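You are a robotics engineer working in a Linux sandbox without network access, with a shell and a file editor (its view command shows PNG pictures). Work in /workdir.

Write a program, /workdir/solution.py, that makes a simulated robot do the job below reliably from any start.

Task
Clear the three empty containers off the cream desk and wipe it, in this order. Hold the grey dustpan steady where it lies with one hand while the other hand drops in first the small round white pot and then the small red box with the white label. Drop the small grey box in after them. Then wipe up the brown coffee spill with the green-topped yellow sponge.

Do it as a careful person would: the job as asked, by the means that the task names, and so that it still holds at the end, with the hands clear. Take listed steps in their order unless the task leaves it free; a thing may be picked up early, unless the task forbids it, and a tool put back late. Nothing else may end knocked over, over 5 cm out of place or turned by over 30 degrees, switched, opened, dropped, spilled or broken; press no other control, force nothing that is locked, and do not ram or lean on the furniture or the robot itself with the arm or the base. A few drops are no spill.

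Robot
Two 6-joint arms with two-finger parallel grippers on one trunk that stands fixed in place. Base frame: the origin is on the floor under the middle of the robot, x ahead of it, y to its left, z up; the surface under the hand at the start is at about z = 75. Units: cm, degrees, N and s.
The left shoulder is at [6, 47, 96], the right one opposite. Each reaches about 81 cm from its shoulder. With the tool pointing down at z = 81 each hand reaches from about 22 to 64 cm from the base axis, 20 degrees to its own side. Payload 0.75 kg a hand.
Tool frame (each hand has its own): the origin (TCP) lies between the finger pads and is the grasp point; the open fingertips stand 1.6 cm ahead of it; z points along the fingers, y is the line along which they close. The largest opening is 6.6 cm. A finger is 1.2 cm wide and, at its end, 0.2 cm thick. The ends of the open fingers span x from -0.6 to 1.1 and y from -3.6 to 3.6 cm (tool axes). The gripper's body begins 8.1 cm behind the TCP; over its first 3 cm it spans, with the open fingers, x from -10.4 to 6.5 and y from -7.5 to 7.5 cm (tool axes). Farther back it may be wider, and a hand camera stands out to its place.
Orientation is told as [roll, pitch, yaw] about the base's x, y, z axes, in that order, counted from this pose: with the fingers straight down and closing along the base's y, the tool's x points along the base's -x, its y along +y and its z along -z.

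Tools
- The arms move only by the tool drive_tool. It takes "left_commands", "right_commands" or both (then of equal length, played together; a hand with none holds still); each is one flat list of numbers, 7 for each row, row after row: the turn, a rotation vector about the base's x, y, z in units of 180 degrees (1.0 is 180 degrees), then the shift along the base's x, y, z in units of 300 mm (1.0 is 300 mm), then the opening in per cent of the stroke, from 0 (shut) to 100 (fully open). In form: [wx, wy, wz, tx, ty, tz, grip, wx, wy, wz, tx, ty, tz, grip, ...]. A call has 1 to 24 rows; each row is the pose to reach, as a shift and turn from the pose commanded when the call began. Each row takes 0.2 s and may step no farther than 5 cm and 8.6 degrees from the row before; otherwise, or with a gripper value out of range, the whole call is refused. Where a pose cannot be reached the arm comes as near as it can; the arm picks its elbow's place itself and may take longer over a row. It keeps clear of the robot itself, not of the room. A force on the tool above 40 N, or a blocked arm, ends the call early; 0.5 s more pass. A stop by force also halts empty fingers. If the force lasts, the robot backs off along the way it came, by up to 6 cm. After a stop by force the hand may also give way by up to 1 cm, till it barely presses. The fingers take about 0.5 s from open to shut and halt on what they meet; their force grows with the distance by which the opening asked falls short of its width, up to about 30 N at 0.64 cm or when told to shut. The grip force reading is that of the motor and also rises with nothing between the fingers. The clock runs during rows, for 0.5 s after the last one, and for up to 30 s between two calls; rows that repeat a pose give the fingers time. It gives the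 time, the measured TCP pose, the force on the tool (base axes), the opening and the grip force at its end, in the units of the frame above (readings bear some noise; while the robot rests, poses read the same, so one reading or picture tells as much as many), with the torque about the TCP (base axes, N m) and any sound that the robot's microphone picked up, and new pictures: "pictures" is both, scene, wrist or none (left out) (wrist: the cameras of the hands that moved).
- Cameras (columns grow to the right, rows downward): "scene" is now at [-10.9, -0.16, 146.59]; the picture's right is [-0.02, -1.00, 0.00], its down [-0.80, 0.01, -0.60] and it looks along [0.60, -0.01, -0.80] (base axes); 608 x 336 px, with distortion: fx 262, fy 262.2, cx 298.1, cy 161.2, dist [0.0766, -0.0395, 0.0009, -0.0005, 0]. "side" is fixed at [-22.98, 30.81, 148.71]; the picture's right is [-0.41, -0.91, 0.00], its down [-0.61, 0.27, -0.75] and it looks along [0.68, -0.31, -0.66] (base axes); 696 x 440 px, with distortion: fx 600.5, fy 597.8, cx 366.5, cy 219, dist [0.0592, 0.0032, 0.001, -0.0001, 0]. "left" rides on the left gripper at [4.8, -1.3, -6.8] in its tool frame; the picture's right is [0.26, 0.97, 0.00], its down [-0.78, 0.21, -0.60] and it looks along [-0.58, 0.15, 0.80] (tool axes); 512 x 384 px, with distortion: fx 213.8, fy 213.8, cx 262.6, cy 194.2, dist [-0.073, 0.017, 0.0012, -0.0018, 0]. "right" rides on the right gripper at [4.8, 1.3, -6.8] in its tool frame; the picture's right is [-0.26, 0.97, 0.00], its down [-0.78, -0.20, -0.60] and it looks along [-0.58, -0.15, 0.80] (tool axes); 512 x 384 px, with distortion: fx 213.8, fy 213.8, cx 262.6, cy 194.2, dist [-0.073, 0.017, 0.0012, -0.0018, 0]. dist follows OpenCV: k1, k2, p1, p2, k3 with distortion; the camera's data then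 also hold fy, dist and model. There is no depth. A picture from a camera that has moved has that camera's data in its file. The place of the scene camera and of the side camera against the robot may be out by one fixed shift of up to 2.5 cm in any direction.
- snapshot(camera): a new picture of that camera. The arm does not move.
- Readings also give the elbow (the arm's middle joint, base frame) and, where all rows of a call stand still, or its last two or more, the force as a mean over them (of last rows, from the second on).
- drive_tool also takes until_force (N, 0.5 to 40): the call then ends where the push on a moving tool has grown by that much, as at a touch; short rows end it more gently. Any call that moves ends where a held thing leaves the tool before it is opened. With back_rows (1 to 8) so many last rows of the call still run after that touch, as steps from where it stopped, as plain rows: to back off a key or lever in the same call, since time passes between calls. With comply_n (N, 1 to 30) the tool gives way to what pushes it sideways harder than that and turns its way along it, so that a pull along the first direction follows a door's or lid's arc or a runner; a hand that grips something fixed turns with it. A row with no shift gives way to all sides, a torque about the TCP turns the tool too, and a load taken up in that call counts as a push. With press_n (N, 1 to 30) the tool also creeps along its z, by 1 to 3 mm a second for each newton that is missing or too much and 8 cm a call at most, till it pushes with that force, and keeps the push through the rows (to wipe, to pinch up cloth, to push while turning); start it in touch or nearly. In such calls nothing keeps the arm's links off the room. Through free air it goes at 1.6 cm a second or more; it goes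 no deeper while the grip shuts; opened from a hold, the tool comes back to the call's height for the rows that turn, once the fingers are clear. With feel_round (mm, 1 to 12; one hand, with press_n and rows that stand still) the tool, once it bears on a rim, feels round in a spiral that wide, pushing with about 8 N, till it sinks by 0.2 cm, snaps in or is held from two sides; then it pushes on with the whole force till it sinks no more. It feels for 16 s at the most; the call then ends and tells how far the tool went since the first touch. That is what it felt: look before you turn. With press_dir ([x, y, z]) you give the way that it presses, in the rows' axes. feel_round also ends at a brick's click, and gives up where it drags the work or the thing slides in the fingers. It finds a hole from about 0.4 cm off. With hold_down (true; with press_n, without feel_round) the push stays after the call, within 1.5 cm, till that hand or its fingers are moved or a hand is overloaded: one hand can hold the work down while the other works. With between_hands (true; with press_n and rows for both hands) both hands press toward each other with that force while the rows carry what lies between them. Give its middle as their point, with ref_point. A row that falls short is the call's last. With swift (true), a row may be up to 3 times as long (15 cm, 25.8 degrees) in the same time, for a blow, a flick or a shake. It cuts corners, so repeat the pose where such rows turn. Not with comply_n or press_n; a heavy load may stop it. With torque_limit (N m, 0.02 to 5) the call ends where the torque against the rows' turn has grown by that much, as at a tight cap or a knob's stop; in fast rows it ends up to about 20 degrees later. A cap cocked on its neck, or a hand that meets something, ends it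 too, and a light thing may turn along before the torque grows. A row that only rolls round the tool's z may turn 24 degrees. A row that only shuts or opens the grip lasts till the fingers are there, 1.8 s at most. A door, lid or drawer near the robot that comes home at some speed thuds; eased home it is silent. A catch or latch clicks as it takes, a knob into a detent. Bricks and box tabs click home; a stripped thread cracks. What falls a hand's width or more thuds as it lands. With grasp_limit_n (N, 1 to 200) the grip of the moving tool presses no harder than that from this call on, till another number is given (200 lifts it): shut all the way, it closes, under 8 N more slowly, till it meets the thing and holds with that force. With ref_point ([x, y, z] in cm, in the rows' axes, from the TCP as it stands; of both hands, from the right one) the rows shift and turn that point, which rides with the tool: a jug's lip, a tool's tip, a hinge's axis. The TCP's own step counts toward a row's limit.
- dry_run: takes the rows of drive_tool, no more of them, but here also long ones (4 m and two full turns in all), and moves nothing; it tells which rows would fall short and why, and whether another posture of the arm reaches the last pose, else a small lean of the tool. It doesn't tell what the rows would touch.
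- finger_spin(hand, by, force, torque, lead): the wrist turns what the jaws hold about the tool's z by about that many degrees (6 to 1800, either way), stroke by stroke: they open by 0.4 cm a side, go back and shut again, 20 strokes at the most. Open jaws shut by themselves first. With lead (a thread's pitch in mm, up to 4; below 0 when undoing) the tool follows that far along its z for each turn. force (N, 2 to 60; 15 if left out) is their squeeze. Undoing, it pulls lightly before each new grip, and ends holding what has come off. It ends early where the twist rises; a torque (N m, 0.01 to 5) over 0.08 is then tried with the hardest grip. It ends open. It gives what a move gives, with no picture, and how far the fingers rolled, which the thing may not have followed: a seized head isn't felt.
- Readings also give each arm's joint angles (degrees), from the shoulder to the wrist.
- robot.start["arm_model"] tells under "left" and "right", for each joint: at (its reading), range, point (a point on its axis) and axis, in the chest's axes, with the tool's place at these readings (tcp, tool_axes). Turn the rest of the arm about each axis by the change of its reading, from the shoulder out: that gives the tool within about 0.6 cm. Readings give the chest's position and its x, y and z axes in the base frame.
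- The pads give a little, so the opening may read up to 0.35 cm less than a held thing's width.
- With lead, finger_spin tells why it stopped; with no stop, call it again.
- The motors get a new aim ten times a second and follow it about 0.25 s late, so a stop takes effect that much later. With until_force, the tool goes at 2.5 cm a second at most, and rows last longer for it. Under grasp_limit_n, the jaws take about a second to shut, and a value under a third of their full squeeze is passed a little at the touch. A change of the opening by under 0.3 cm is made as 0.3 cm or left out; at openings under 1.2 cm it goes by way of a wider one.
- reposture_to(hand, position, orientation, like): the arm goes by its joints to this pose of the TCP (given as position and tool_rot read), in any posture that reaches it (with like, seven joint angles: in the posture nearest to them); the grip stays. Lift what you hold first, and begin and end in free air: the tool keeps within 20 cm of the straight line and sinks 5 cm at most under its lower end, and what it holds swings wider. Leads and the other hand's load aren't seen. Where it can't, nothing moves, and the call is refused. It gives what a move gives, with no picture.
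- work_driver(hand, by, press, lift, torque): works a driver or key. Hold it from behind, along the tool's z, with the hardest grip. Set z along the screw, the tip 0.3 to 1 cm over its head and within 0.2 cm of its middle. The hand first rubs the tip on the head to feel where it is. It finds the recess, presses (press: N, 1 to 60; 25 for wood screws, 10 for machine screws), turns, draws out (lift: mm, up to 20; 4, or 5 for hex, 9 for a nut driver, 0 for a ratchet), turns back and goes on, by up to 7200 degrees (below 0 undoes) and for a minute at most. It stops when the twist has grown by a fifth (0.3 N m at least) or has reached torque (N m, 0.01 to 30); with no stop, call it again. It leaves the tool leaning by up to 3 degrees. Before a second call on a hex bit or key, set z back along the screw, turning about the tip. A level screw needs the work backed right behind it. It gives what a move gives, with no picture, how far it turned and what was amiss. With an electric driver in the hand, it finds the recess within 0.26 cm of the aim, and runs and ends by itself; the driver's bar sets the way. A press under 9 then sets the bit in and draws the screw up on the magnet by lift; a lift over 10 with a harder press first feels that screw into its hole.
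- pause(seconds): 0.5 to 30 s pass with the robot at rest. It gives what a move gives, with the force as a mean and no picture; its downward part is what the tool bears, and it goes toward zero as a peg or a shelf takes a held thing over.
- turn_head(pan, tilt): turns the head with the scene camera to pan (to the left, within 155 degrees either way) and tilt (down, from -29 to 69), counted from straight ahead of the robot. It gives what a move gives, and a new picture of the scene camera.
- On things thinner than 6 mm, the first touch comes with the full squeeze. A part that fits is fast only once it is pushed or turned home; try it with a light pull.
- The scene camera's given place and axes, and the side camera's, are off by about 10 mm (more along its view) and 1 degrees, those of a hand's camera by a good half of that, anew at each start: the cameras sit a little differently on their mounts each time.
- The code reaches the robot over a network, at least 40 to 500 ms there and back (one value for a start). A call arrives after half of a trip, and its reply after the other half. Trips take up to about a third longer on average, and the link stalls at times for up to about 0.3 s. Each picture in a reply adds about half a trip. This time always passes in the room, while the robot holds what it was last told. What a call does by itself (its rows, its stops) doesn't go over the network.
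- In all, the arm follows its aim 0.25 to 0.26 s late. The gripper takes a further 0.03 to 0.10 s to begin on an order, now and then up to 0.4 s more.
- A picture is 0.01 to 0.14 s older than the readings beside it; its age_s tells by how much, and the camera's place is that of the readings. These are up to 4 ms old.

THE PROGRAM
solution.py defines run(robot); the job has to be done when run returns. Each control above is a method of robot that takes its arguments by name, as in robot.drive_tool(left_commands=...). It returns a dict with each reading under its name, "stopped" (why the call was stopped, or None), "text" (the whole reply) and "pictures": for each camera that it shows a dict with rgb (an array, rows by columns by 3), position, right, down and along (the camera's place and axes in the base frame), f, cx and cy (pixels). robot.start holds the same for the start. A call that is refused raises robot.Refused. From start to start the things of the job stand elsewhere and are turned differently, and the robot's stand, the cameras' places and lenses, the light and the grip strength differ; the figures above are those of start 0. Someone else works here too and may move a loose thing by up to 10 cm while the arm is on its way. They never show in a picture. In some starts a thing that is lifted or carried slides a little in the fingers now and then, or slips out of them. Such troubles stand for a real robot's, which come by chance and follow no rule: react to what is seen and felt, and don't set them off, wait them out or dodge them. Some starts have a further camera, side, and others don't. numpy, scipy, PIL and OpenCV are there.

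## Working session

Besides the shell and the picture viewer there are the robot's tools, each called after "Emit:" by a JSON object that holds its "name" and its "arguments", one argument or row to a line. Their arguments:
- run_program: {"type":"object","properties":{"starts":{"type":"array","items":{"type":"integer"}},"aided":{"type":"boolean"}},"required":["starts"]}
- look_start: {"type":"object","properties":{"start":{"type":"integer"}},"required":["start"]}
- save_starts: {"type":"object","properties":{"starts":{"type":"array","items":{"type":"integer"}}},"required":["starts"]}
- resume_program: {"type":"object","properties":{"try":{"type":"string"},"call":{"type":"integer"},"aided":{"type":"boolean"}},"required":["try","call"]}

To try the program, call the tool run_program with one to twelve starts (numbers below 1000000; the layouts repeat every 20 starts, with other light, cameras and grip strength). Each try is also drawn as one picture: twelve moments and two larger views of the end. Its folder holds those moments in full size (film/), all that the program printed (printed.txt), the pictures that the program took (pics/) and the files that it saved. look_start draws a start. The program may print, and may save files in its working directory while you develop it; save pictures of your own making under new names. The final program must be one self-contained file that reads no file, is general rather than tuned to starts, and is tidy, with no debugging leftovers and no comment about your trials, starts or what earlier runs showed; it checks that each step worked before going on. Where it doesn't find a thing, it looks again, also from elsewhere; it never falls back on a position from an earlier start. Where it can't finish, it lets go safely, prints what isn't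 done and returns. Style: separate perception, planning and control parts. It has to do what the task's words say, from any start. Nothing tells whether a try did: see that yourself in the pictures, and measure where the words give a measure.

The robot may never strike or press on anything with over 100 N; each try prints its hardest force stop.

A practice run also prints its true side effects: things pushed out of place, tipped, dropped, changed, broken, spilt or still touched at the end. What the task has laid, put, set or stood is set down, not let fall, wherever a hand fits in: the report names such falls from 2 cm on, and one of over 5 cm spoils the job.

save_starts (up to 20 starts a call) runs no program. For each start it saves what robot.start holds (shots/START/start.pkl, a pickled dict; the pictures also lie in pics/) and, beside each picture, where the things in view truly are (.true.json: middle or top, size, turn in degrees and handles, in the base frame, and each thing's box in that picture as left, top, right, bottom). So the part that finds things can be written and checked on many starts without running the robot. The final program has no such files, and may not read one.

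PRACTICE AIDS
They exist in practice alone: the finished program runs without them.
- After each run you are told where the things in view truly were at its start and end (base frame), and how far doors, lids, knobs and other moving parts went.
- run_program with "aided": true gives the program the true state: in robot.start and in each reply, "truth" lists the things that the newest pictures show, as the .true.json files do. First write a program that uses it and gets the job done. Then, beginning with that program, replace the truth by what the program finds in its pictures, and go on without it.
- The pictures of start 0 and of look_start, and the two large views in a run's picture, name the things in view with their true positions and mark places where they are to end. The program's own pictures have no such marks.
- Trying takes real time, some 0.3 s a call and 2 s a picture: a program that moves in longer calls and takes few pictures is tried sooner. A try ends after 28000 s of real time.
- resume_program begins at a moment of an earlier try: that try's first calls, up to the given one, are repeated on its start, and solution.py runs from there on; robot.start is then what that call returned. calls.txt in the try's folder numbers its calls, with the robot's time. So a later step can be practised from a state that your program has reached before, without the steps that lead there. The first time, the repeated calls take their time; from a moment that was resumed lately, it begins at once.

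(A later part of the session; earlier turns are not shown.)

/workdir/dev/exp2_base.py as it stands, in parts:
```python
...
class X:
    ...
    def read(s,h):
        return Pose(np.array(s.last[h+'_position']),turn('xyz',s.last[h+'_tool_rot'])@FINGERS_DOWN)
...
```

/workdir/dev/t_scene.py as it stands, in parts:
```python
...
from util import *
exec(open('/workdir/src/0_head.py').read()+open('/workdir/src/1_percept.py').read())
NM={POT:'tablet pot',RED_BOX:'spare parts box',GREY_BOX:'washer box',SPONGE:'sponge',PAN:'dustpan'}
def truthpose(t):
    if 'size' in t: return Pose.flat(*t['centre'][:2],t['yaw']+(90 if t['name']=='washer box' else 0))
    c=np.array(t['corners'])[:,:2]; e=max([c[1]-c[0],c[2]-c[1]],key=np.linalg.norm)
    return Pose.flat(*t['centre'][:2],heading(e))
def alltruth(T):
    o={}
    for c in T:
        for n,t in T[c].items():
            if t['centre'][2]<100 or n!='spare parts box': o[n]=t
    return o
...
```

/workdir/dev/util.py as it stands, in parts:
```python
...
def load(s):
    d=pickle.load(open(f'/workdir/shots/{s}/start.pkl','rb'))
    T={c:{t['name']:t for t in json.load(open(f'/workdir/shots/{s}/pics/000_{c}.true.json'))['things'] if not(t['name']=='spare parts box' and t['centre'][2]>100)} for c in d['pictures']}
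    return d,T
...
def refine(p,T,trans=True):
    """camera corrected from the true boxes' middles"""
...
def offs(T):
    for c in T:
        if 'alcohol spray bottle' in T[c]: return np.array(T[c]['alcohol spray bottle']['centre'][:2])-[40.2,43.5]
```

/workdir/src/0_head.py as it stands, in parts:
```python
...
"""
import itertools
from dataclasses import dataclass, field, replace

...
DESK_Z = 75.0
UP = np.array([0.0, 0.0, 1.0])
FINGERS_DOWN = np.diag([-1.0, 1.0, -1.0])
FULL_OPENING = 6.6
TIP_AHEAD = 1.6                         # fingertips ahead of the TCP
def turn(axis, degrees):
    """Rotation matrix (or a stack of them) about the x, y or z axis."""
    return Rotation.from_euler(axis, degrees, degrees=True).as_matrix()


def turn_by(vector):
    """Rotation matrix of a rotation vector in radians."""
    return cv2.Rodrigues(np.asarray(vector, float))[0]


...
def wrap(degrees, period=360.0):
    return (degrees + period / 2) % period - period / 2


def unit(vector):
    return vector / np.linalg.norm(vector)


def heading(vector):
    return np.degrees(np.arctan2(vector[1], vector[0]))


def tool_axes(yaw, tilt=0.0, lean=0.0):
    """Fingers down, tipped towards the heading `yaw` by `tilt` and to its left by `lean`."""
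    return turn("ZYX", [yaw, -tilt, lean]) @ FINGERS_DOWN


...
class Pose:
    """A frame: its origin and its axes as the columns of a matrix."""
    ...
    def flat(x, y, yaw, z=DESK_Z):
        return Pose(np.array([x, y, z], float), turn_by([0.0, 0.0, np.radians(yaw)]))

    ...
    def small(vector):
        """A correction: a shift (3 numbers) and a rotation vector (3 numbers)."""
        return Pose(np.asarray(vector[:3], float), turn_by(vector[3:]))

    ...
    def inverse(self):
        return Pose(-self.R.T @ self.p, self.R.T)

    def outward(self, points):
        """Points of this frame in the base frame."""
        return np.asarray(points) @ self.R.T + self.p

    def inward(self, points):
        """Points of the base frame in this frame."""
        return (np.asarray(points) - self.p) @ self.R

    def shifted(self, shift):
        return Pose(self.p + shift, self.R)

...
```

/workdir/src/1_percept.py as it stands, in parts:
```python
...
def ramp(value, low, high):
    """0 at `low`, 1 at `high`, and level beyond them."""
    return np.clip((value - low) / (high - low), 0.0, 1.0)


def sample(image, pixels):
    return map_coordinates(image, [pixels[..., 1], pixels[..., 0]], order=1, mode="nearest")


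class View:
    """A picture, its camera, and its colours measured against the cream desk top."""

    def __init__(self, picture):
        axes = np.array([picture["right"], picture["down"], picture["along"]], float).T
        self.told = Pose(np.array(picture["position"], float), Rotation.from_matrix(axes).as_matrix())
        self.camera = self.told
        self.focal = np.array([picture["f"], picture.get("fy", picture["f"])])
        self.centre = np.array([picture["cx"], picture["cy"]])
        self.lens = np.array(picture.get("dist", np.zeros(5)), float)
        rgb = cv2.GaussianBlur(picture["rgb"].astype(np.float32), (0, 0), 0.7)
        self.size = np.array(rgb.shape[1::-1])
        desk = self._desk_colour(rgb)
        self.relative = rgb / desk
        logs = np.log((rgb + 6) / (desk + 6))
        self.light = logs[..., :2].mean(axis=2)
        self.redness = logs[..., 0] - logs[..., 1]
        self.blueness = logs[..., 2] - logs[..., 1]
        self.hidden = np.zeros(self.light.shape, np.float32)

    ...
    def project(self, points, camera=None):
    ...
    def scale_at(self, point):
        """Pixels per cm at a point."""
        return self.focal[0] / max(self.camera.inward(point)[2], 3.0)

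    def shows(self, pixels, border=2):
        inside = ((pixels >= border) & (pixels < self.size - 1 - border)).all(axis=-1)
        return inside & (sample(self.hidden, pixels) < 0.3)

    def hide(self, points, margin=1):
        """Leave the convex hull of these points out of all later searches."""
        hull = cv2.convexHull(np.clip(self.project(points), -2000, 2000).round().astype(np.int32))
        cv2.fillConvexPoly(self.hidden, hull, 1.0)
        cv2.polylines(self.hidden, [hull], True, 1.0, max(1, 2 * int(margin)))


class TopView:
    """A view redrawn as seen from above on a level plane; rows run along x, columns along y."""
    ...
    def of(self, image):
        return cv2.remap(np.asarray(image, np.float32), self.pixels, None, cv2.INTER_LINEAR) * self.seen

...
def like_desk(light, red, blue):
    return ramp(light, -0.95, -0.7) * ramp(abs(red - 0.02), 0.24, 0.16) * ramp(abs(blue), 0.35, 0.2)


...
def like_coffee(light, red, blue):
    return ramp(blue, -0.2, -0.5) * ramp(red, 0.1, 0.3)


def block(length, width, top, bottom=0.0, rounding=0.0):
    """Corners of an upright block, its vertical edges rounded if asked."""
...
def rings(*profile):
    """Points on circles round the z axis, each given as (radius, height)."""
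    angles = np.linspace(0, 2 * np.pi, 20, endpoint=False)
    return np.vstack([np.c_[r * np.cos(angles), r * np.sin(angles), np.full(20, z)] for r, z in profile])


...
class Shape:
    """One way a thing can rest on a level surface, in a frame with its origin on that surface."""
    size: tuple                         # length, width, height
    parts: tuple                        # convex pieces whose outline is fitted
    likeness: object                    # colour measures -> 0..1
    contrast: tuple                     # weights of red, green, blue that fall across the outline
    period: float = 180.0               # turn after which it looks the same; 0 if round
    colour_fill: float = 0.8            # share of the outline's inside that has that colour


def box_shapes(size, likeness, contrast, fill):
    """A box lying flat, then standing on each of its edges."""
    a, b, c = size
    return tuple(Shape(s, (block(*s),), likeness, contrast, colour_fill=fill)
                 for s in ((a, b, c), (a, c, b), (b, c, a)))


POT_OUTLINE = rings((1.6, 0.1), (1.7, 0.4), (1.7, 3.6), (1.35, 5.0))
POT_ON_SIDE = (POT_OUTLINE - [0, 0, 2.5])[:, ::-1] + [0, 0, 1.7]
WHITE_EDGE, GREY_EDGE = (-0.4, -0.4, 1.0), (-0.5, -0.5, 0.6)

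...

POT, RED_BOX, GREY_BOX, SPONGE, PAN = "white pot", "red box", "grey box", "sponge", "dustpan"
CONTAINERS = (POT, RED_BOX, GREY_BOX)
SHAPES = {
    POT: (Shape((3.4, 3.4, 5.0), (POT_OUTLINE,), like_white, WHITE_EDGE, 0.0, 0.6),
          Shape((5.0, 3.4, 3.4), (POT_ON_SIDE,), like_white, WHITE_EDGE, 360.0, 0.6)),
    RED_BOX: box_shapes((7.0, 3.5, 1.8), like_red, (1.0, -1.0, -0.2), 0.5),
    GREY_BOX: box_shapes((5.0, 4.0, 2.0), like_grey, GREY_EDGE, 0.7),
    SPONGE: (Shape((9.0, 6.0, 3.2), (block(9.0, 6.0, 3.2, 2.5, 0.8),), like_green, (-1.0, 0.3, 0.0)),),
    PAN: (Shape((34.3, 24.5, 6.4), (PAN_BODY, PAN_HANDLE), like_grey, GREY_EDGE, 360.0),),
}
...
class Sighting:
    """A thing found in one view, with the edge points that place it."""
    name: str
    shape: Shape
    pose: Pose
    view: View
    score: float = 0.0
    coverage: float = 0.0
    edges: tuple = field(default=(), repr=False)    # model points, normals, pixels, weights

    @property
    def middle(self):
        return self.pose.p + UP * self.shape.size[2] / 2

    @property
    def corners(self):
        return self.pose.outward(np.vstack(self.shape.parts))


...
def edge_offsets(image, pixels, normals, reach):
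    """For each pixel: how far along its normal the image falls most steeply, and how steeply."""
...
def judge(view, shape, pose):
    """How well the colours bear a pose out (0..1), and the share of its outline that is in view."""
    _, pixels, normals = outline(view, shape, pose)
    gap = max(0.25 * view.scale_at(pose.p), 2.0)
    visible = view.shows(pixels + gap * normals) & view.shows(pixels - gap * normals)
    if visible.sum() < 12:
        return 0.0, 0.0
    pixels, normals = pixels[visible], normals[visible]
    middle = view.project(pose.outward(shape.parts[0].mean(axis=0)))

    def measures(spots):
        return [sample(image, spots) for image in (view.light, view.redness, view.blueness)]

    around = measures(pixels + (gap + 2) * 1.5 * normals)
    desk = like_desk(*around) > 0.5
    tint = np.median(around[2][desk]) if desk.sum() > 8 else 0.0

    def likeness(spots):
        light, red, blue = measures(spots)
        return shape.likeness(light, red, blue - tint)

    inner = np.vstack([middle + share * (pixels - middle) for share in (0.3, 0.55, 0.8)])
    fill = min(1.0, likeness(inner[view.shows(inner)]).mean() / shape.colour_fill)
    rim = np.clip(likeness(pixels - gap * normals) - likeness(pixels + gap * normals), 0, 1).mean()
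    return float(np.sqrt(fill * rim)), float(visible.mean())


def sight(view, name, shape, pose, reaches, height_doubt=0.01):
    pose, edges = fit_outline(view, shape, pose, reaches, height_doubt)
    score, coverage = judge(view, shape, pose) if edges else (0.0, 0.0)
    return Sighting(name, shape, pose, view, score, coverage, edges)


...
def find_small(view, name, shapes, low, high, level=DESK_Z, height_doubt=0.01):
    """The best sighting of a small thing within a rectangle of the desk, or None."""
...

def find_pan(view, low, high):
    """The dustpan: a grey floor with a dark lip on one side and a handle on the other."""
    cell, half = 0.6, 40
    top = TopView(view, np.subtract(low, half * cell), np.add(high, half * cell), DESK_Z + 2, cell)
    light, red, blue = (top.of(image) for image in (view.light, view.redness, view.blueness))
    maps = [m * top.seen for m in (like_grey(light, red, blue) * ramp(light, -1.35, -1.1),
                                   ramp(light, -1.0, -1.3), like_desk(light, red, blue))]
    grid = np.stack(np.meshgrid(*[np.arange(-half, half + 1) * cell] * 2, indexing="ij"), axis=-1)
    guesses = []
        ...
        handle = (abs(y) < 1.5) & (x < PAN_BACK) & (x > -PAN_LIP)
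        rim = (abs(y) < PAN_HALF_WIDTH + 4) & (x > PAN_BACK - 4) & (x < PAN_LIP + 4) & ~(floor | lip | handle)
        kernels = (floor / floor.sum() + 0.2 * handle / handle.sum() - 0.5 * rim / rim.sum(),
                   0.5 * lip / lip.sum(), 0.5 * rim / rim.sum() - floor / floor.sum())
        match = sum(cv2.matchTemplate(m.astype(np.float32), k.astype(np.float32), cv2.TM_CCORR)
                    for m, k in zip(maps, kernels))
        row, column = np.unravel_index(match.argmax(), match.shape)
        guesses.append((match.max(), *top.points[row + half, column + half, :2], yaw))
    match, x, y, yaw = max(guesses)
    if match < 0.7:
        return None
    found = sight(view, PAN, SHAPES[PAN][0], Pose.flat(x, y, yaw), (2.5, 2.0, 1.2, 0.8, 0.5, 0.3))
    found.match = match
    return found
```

```bash
cd /workdir; python - <<'E'
import re
s=open('src/1_percept.py').read()
s=s.replace('''    def __init__(self, picture):
        axes =''','''    def __init__(self, picture, source="scene", tool=None):
        self.source, self.tool = source, tool
        axes =''')
s=s.replace('''    def hide(self, points, margin=1):
        """Leave the convex hull of these points out of all later searches."""
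        hull = cv2.convexHull(np.clip(self.project(points), -2000, 2000).round().astype(np.int32))
        cv2.fillConvexPoly(self.hidden, hull, 1.0)
        cv2.polylines(self.hidden, [hull], True, 1.0, max(1, 2 * int(margin)))
''','''    def hide_pixels(self, pixels, margin=1):
        """Leave the convex hull of these pixels out of all later searches."""
        hull = cv2.convexHull(np.clip(pixels, -2000, 2000).round().astype(np.int32))
        cv2.fillConvexPoly(self.hidden, hull, 1.0)
        cv2.polylines(self.hidden, [hull], True, 1.0, max(1, 2 * int(margin)))

    def hide(self, points, margin=1):
        if self.camera.inward(points)[:, 2].max() > 3:
            self.hide_pixels(self.project(points), margin)

    def hide_spheres(self, centres, radii):
        ahead = self.camera.inward(centres)[:, 2] > radii + 1
        for centre, radius in zip(centres[ahead], radii[ahead]):
            self.hide(centre + radius * np.vstack([np.eye(3), -np.eye(3), 0.6 * block(2, 2, 1, -1)]))

    def copy(self):
        """The same view, with a mask of its own."""
        twin = copy.copy(self)
        twin.hidden = self.hidden.copy()
        return twin
''')
s=s.replace('''    colour_fill: float = 0.8            # share of the outline's inside that has that colour
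''','''    colour_fill: float = 0.8            # share of the outline's inside that has that colour

    @property
    def body(self):
        """Convex pieces that hold the whole thing."""
        length, width, height = self.size
        if len(self.parts) > 1:
            return self.parts
        return (block(*self.size) if self.period else rings((width / 2, 0), (width / 2, height)),)
''')
s=s.replace('''POT_OUTLINE = rings((1.6, 0.1), (1.7, 0.4), (1.7, 3.6), (1.35, 5.0))
POT_ON_SIDE = (POT_OUTLINE - [0, 0, 2.5])[:, ::-1] + [0, 0, 1.7]
''','''POT_OUTLINE = rings((1.6, 0.1), (1.66, 0.4), (1.66, 3.65), (1.33, 5.0))
POT_ON_SIDE = (POT_OUTLINE - [0, 0, 2.5])[:, ::-1] + [0, 0, 1.7]
BOTTLE_OUTLINE = rings((3.75, 0.3), (3.75, 10.5), (1.6, 17.5))
''')
s=s.replace('''POT, RED_BOX, GREY_BOX, SPONGE, PAN = "white pot", "red box", "grey box", "sponge", "dustpan"
''','''POT, RED_BOX, GREY_BOX = "white pot", "red box", "grey box"
SPONGE, PAN, BOTTLE = "sponge", "dustpan", "spray bottle"
''')
s=s.replace('''    SPONGE: (Shape((9.0, 6.0, 3.2), (block(9.0, 6.0, 3.2, 2.5, 0.8),), like_green, (-1.0, 0.3, 0.0)),),
''','''    SPONGE: (Shape((9.4, 6.4, 3.2), (block(9.4, 6.4, 3.2, 2.5, 0.8),), like_green, (-1.0, 0.3, 0.0)),),
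    BOTTLE: (Shape((7.5, 7.5, 11.0), (BOTTLE_OUTLINE,), like_white, WHITE_EDGE, 0.0, 0.6),),
''')
s=s.replace('''    @property
    def corners(self):
        return self.pose.outward(np.vstack(self.shape.parts))
''','''    def hide_in(self, view, margin=1):
        for part in self.shape.body:
            view.hide(self.pose.outward(part), margin)
''')
s=s.replace('''    fill = min(1.0, likeness(inner[view.shows(inner)]).mean() / shape.colour_fill)
''','''    shown = view.shows(inner)
    fill = min(1.0, likeness(inner)[shown].sum() / max(shown.sum(), 10) / shape.colour_fill)
''')
s=s.replace('''    match, x, y, yaw = max(guesses)
    if match < 0.7:
        return None
    found = sight(view, PAN, SHAPES[PAN][0], Pose.flat(x, y, yaw), (2.5, 2.0, 1.2, 0.8, 0.5, 0.3))
    found.match = match
    return found
''','''    _, x, y, yaw = max(guesses)
    return follow_pan(view, Pose.flat(x, y, yaw), height_doubt)


def follow_pan(view, guess, height_doubt=0.01):
    """The dustpan, if it lies within a few cm of a guess."""
    found = sight(view, PAN, SHAPES[PAN][0], guess, (2.5, 2.0, 1.2, 0.8, 0.5, 0.3), height_doubt)
    return found if found.score > 0.45 and found.coverage > 0.25 else None


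def find_desk_corner(view):
    """The desk's near left corner: a green table joins it on the left, the floor lies before it."""
    top = TopView(view, (8, -30), (72, 60), DESK_Z, 0.25)
    light, red, blue = (top.of(image) for image in (view.light, view.redness, view.blueness))
    cream = like_desk(light, red, blue) * top.seen
    green = ramp(red, -0.1, -0.2) * ramp(light, -1.1, -0.8) * top.seen
    cream = cream * (1 - green)
    step = np.repeat([1.0, -1.0], 8)
    column = np.correlate((cream - green).sum(axis=0), step, "same")[8:-8].argmax() + 8
    if green[:, column:column + 16].mean() < 0.1:
        return None
    row = np.correlate(cream[:, max(column - 80, 0):column].mean(axis=1), -step, "same")[8:-8].argmax() + 8
    return top.points[row, column, :2] - top.cell / 2


def coffee_from_above(view, low, high):
    top = TopView(view, low, high, DESK_Z, 0.25)
    return top, top.of(like_coffee(view.light, view.redness, view.blueness))


def find_spill(view, low, high):
    """Points of the largest coffee-coloured patch within a rectangle of the desk, or None."""
    top, coffee = coffee_from_above(view, low, high)
    patches = cv2.morphologyEx((coffee > 0.4).astype(np.uint8), cv2.MORPH_OPEN, np.ones((5, 5), np.uint8))
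    count, labels = cv2.connectedComponents(patches)
    if count < 2:
        return None
    points = top.points[labels == np.bincount(labels.ravel())[1:].argmax() + 1]
    return points if len(points) * top.cell ** 2 > 5 else None
''')
s=s.replace('def find_pan(view, low, high):','def find_pan(view, low, high, height_doubt=0.01):')
open('src/1_percept.py','w').write(s)
h=open('src/0_head.py').read()
h=h.replace('import itertools\n','import copy\nimport itertools\n')
open('src/0_head.py','w').write(h)
E
cat > src/2_calib.py <<'E'

# ---- Where the cameras and the hands truly are -----------------------------------------

FINGERTIP = np.array([[0.76, 3.34, TIP_AHEAD], [-0.26, 3.32, TIP_AHEAD]])
FINGER_EDGES = np.array([[0.19, 0.48, -1.0], [-0.33, 0.08, -1.0]])


def finger_outlines(opening):
    """For each finger, four points of the tool frame: up one edge, across the tip, down the other."""
    tip = FINGERTIP + [0, (opening - FULL_OPENING) / 2, 0]
    chain = np.array([tip[0] + 1.5 * FINGER_EDGES[0], tip[0], tip[1], tip[1] + 1.5 * FINGER_EDGES[1]])
    return chain, chain * [1, -1, 1]


def hide_fingers(view, mount, opening):
    for chain in finger_outlines(opening):
        pixels = view.project(chain, mount)
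        edges = np.array([unit(pixels[0] - pixels[1]), unit(pixels[3] - pixels[2])])
        view.hide_pixels(np.vstack([pixels, pixels[[0, 3]] + 700 * edges]), 4)


def fit_mount(views):
    """A hand camera's place in the tool frame, from the open fingertips' outline in its pictures."""
    view = views[0]
    told = view.tool.inverse() @ view.told
    brightest = np.max([v.relative.mean(axis=2) for v in views], axis=0)
    points, normals = [], []
    for chain in finger_outlines(FULL_OPENING):
        pixels = view.project(chain, told)
        for k in range(3):
            across = unit((pixels[k + 1] - pixels[k])[::-1] * [1, -1])
            points.append(chain[k] + np.linspace(0.15, 0.85, 12)[:, None] * (chain[k + 1] - chain[k]))
            normals += [across * np.sign(across @ (pixels[k] - pixels.mean(axis=0)))] * 12
    points, normals = np.vstack(points), np.array(normals)
    sideways, forward = np.arange(-1.7, 1.71, 0.085), np.arange(-1.5, 1.51, 0.3)
    shifts = np.array(list(itertools.product(sideways, sideways, forward))) @ told.R.T
    pixels, logs = view.project(points - shifts[:, None], told), np.log(brightest + 0.03)
    contrast = (sample(logs, pixels + 3 * normals) - sample(logs, pixels - 3 * normals)).clip(-1, 1)
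    shift = shifts[contrast.mean(axis=1).argmax()]
    for reach in (4, 3, 2):
        pixels = view.project(points - shift, told)
        offsets, steepness = edge_offsets(-brightest, pixels, normals, reach)
        found = pixels + offsets[:, None] * normals
        weights = ramp(steepness / np.percentile(steepness, 70), 0.1, 0.6)
        shift = least_squares(lambda s: weights * ((view.project(points - s, told) - found) * normals).sum(1),
                              shift, loss="cauchy").x
    return told.shifted(shift)


class Calibration:
    """The errors of the told camera places and tool poses, found by making all views agree.

    A hand's error has a part that turns with the tool and a part that turns with the arm.
    """

    SCENE_DOUBT = np.r_[1.7, 1.7, 1.7, np.radians([1.0, 1.0, 1.0])]
    HAND_DOUBT = np.r_[0.3, 0.3, 0.4, np.radians([1.5, 1.5, 2.5]), 0.6, 0.6, 0.4, np.radians([2.0, 2.0, 1.0])]
    VIEW_DOUBT = np.r_[0.1, 0.1, 0.1, np.radians([0.3, 0.3, 0.3])]

    def __init__(self, shoulders):
        self.shoulders = shoulders
        self.doubts = {"scene": self.SCENE_DOUBT, "left": self.HAND_DOUBT, "right": self.HAND_DOUBT}
        self.errors = {source: 0 * doubt for source, doubt in self.doubts.items()}
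        self.mounts = {}

    def _with_error(self, side, p, R, error):
        reach = p - self.shoulders[side]
        arm = turn("z", np.degrees(np.arctan2(reach[..., 1], reach[..., 0])))
        return (p + R @ error[:3] + arm @ error[6:9],
                Rotation.from_rotvec(R @ error[3:6] + arm @ error[9:]).as_matrix() @ R)

    def true_tool(self, side, read, error=None):
        return Pose(*self._with_error(side, read.p, read.R, self.errors[side] if error is None else error))

    def as_read(self, side, p, R):
        """What the motors read when the tool truly has these poses."""
        return self._with_error(side, p, R, -self.errors[side])

    def camera(self, view, error=None):
        error = self.errors[view.source] if error is None else error
        if view.source == "scene":
            return Pose(view.told.p + error[:3], view.told.R @ turn_by(error[3:]))
        mount = self.mounts.get(view.source) or view.tool.inverse() @ view.told
        return self.true_tool(view.source, view.tool, error) @ mount

    def adjust(self, sightings):
        """Fit all errors to the sightings, leaving out those that disagree; returns the things' poses."""
        sightings = list(sightings)
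        while True:
            poses, misfits = self._solve(sightings)
            if max(misfits) < 0.35:
                return poses
            del sightings[int(np.argmax(misfits))]

    def _solve(self, sightings):
        starts = {s.name: s.pose for s in reversed(sightings)}
        views = {id(s.view.told): s.view for s in sightings}
        doubts = {**self.doubts, **{key: self.VIEW_DOUBT for key in views},
                  **{name: np.array([20.0, 20.0, 1.0]) for name in starts}}
        ends = np.cumsum([len(d) for d in doubts.values()])

        def unpack(x):
            values = {key: part * doubts[key] for key, part in zip(doubts, np.split(x, ends))}
            cameras = {key: self.camera(view, values[view.source]) @ Pose.small(values[key])
                       for key, view in views.items()}
            poses = {name: Pose.flat(*start.p[:2] + values[name][:2], start.yaw + np.degrees(values[name][2]))
                     for name, start in starts.items()}
            return values, cameras, poses

        def gaps(sighting, cameras, poses):
            points, normals, found, _ = sighting.edges
            pose, period = poses[sighting.name], sighting.shape.period
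            twist = wrap(pose.yaw - sighting.pose.yaw, period) if period else 0.0
            pose = Pose.flat(*pose.p[:2], sighting.pose.yaw + twist)
            pixels = sighting.view.project(pose.outward(points), cameras[id(sighting.view.told)])
            return ((pixels - found) * normals).sum(axis=1)

        def residuals(x):
            _, cameras, poses = unpack(x)
            rows = [x]
            for s in sightings:
                blur = np.hypot(0.5, 0.06 * s.view.scale_at(s.pose.p))
                gap = gaps(s, cameras, poses) / blur
                rows.append(gap / (1 + (gap / 2) ** 2) ** 0.25 * np.sqrt(s.edges[3] * 12 / len(gap)))
            return np.concatenate(rows)

        values, cameras, poses = unpack(least_squares(residuals, np.zeros(ends[-1]), max_nfev=25, ftol=1e-4).x)
        self.errors = {source: values[source] for source in self.errors}
        misfits = [np.average(abs(gaps(s, cameras, poses)), weights=s.edges[3] + 1e-6)
                   / s.view.scale_at(s.pose.p) for s in sightings]
        return poses, misfits
E
cat > dev/t_room.py <<'E'
import sys; sys.path.insert(0,'/workdir/dev')
from t_scene import *
exec(open('/workdir/src/2_calib.py').read())
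for s in sorted(int(x) for x in os.listdir('shots')):
    d,T=load(s); A=alltruth(T); o=offs(T)
    v=View(refine(d['pictures']['scene'],T['scene'])[0])
    c=find_desk_corner(v)
    f=find_pan(v,(25,-35),(55,5)); 
    b=find_small(v,BOTTLE,SHAPES[BOTTLE],c+[4,0],c+[28,20])
    for n in (RED_BOX,SPONGE):
        Sighting(n,SHAPES[n][0],truthpose(A[NM[n]]),v).hide_in(v,2)
    sp=find_spill(v,c+[1,-45],c+[44,-1])
    m={}
    for h in('left','right'):
        tool=Pose(np.array(d[h+'_position']),turn('xyz',d[h+'_tool_rot'])@FINGERS_DOWN)
        w=View(d['pictures'][h],h,tool); t0=time.time(); m[h]=(fit_mount([w]).p-(tool.inverse()@w.told).p).round(2)
    print(s,'corner',(c-o-[25.3,35]).round(1),'pan %.2f %.2f'%(f.score,f.coverage),'bottle',None if b is None else ((b.pose.p[:2]-o-[40.2,44]).round(1),round(b.score,2)),'spill',None if sp is None else ((sp.mean(0)[:2]-o-[25.3,35]).round(1),len(sp)//16),*m.values(),round(time.time()-t0,1))
E
python dev/t_room.py
```

```text
0 corner [-0.9  0.4] pan 0.77 1.00 bottle (array([5.4, 4.3]), np.float64(0.64)) spill (array([11.7, -8.2]), 24) [-0.66 -1.02 -0.29] [-0.56  0.23  0.38] 0.2
1 corner [-1.4  0.4] pan 0.74 1.00 bottle (array([0.4, 1.3]), np.float64(0.52)) spill (array([11.6, -8.2]), 21) [ 0.87  0.07 -0.11] [-0.47 -0.2   0.48] 0.2
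3 corner [-0.9  0.6] pan 0.82 1.00 bottle (array([-0.3,  0.1]), np.float64(0.72)) spill (array([11.7, -8.1]), 21) [ 0.35  0.34 -0.28] [ 0.27 -0.18 -0.25] 0.2
4 corner [1.1 0.4] pan 0.69 1.00 bottle (array([-0. , -0.1]), np.float64(0.69)) spill (array([11.7, -8. ]), 24) [ 0.35  0.32 -0.14] [-0.48 -0.16  0.74] 0.2
5 corner [0.6 0.4] pan 0.80 1.00 bottle (array([-0.6,  0.2]), np.float64(0.66)) spill (array([11.5, -8.2]), 22) [-1.47 -0.07  0.96] [-0.36 -0.19  0.06] 0.2
6 corner [-1.2  0.4] pan 0.75 1.00 bottle (array([-0.1, -0.1]), np.float64(0.72)) spill (array([11.6, -8.1]), 22) [-0.63  0.23  0.07] [-0.06 -0.43  0.07] 0.2
7 corner [0.8 0.4] pan 0.80 1.00 bottle (array([-0.1, -0.1]), np.float64(0.66)) spill (array([11.6, -8.3]), 21) [ 0.48 -0.54 -0.82] [ 0.06 -0.22  0.09] 0.2
8 corner [0.8 0.4] pan 0.80 1.00 bottle (array([6. , 3.7]), np.float64(0.53)) spill (array([11.6, -8.2]), 23) [ 0.3   0.62 -0.6 ] [-0.17  0.62 -1.19] 0.2
9 corner [0.8 0.4] pan 0.82 1.00 bottle (array([4.8, 3.4]), np.float64(0.54)) spill (array([11.6, -8. ]), 21) [ 0.39  0.27 -0.94] [-0.13  0.82 -0.47] 0.2
10 corner [-1.2  0.4] pan 0.85 1.00 bottle None spill (array([11.6, -8.3]), 23) [-0.1   0.19 -0.81] [ 0.91  0.48 -1.23] 0.2
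11 corner [-1.2  0.4] pan 0.91 1.00 bottle (array([-0.3, -0. ]), np.float64(0.78)) spill (array([11.6, -8.2]), 23) [-0.09 -0.49 -0.42] [-0.35 -0.08 -0.22] 0.2
12 corner [-1.2  0.6] pan 0.94 1.00 bottle (array([-0. , -0.1]), np.float64(0.7)) spill (array([11.6, -8.1]), 23) [ 0.45 -0.2  -0.73] [-1.23 -0.73  0.51] 0.2
13 corner [0.8 0.4] pan 0.76 1.00 bottle None spill (array([11.6, -8.1]), 23) [-0.37 -0.28 -0.28] [-1.41 -0.23  0.27] 0.2
14 corner [-1.2  0.6] pan 0.78 1.00 bottle (array([-0.4, -0.1]), np.float64(0.73)) spill (array([11.6, -8.2]), 21) [-0.27  0.32  0.03] [-0.29 -0.14 -0.17] 0.2
15 corner [-1.4  0.4] pan 0.92 1.00 bottle (array([-0.1, -0. ]), np.float64(0.75)) spill (array([11.5, -8.2]), 23) [ 0.56 -0.05 -0.38] [-0.37  0.32 -0.41] 0.2
16 corner [-0.9  0.6] pan 0.80 1.00 bottle (array([-0.1, -0. ]), np.float64(0.73)) spill (array([11.8, -8.1]), 22) [ 0.   -0.14  0.61] [-0.21  0.39  0.29] 0.2
17 corner [-0.9  0.4] pan 0.82 1.00 bottle None spill (array([11.7, -8.2]), 23) [ 0.05  0.08 -0.05] [-0.02  0.85 -0.73] 0.2
18 corner [-0.9  0.9] pan 0.75 1.00 bottle (array([-0.2,  0.1]), np.float64(0.71)) spill (array([11.7, -8.1]), 21) [ 0.81  0.58 -0.77] [-0.35 -0.27  1.01] 0.2
19 corner [-0.9  0.4] pan 0.82 1.00 bottle (array([5.5, 3.2]), np.float64(0.58)) spill (array([11.7, -8.2]), 22) [-0.33 -0.09  0.42] [-0.22  0.26 -0.14] 0.2
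```

```bash
cd /workdir; python - <<'E'
s=open('src/1_percept.py').read()
s=s.replace('''def find_desk_corner(view):''','''def find_bottle(view, low, high):
    """The tall white bottle: where its upright silhouette holds the most white and has least round it."""
    spots = TopView(view, low, high, DESK_Z, 0.5).points.reshape(-1, 1, 3)
    across = unit(np.cross(UP, spots.mean(axis=(0, 1)) - view.camera.p))
    profile = ((3.75, 1.0), (3.75, 4.0), (3.75, 7.0), (3.75, 10.0), (2.8, 13.5), (1.7, 17.0))
    inside = [share * r * across + z * UP for r, z in profile for share in (-0.75, -0.25, 0.25, 0.75)]
    around = [sign * (r + 1.3) * across + z * UP for r, z in profile for sign in (-1, 1)]
    around += [5.2 * turn("z", angle) @ across for angle in range(30, 151, 24)]
    white = ramp(view.blueness, 0.05, 0.15) * ramp(view.light, -1.1, -0.8) * (1 - view.hidden)
    match = (sample(white, view.project(spots + inside)).mean(axis=1)
             - sample(white, view.project(spots + around)).mean(axis=1))
    if match.max() < 0.25:
        return None
    return sight(view, BOTTLE, SHAPES[BOTTLE][0], Pose.flat(*spots[match.argmax(), 0, :2], 0), (0.8, 0.5, 0.3))


def find_desk_corner(view):''')
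open('src/1_percept.py','w').write(s)
h=open('src/0_head.py').read()
h=h.replace('''    return turn("ZYX", [yaw, -tilt, lean]) @ FINGERS_DOWN
''','''    return turn("ZYX", np.stack(np.broadcast_arrays(yaw, np.negative(tilt), lean), axis=-1)) @ FINGERS_DOWN
''')
h=h.replace('''    return np.degrees(np.arctan2(vector[1], vector[0]))
''','''    return np.degrees(np.arctan2(vector[..., 1], vector[..., 0]))
''')
h=h.replace('''    return vector / np.linalg.norm(vector)
''','''    return vector / (np.linalg.norm(vector, axis=-1, keepdims=True) + 1e-9)
''')
open('src/0_head.py','w').write(h)
c=open('src/2_calib.py').read()
c=c.replace('''        reach = p - self.shoulders[side]
        arm = turn("z", np.degrees(np.arctan2(reach[..., 1], reach[..., 0])))
''','''        arm = turn("z", heading(p - self.shoulders[side]))
''')
open('src/2_calib.py','w').write(c)
E
sed -i 's/b=find_small(v,BOTTLE,SHAPES\[BOTTLE\],c+\[4,0\],c+\[28,20\])/b=find_bottle(v,c+[4,0],c+[28,20])/' dev/t_room.py; python dev/t_room.py | sed 's/spill.*//'
```

```text
0 corner [-0.9  0.4] pan 0.77 1.00 bottle (array([0., 0.]), 0.75) 
1 corner [-1.4  0.4] pan 0.74 1.00 bottle (array([-1.7, -1. ]), 0.6) 
3 corner [-0.9  0.6] pan 0.82 1.00 bottle (array([-0.2,  0. ]), 0.74) 
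4 corner [1.1 0.4] pan 0.69 1.00 bottle (array([ 0. , -0.1]), 0.68) 
5 corner [0.6 0.4] pan 0.80 1.00 bottle (array([-0.2, -0.1]), 0.63) 
6 corner [-1.2  0.4] pan 0.75 1.00 bottle (array([-1.8, -1.1]), 0.64) 
7 corner [0.8 0.4] pan 0.80 1.00 bottle (array([-0.1, -0.2]), 0.66) 
8 corner [0.8 0.4] pan 0.80 1.00 bottle (array([-1.6, -1. ]), 0.11) 
9 corner [0.8 0.4] pan 0.82 1.00 bottle (array([-0.5, -0.4]), 0.47) 
10 corner [-1.2  0.4] pan 0.85 1.00 bottle (array([-1.3, -0.9]), 0.11) 
11 corner [-1.2  0.4] pan 0.91 1.00 bottle (array([-2. , -1.2]), 0.67) 
12 corner [-1.2  0.6] pan 0.94 1.00 bottle (array([-1.7, -0.8]), 0.64) 
13 corner [0.8 0.4] pan 0.76 1.00 bottle (array([ 0. , -0.1]), 0.17) 
14 corner [-1.2  0.6] pan 0.78 1.00 bottle (array([-0.4, -0.1]), 0.73) 
15 corner [-1.4  0.4] pan 0.92 1.00 bottle (array([-1.7, -1.1]), 0.67) 
16 corner [-0.9  0.6] pan 0.80 1.00 bottle (array([-0., -0.]), 0.73) 
17 corner [-0.9  0.4] pan 0.82 1.00 bottle (array([-1.7, -1.2]), 0.15) 
18 corner [-0.9  0.9] pan 0.75 1.00 bottle (array([-0.1,  0.1]), 0.74) 
19 corner [-0.9  0.4] pan 0.82 1.00 bottle (array([-1.5, -1.1]), 0.09) 
```

```bash
cd /workdir; python - <<'E'
s=open('src/1_percept.py').read()
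s=s.replace('''    around += [5.2 * turn("z", angle) @ across for angle in range(30, 151, 24)]
''','''    front = turn("z", np.arange(35, 146, 10)) @ across
    inside += list(3.75 * front + 1.2 * UP)
    around += list(4.7 * front)
''')
open('src/1_percept.py','w').write(s)
E
python dev/t_room.py | sed 's/spill.*//; s/corner.*bottle//' | paste - - 
```

```text
0  (array([-0.2,  0. ]), 0.75) 	1  (array([ 0. , -0.1]), 0.58) 
3  (array([-0.1,  0. ]), 0.75) 	4  (array([ 0. , -0.1]), 0.68) 
5  (array([-0.1, -0.1]), 0.6) 	6  (array([-0.1, -0.1]), 0.72) 
7  (array([-0.1, -0.2]), 0.68) 	8  (array([-0. , -0.2]), 0.24) 
9  (array([0.7, 0.3]), 0.49) 	10  (array([-0.1, -0.1]), 0.1) 
11  (array([0.9, 0.4]), 0.66) 	12  (array([ 0., -0.]), 0.7) 
13  (array([ 0. , -0.1]), 0.17) 	14  (array([-0.4, -0.1]), 0.73) 
15  (array([-0. , -0.1]), 0.74) 	16  (array([-0., -0.]), 0.73) 
17  (array([ 0.1, -0.2]), 0.29) 	18  (array([-0.1,  0. ]), 0.75) 
19  (array([ 0.1, -0.1]), 0.2) 	
```

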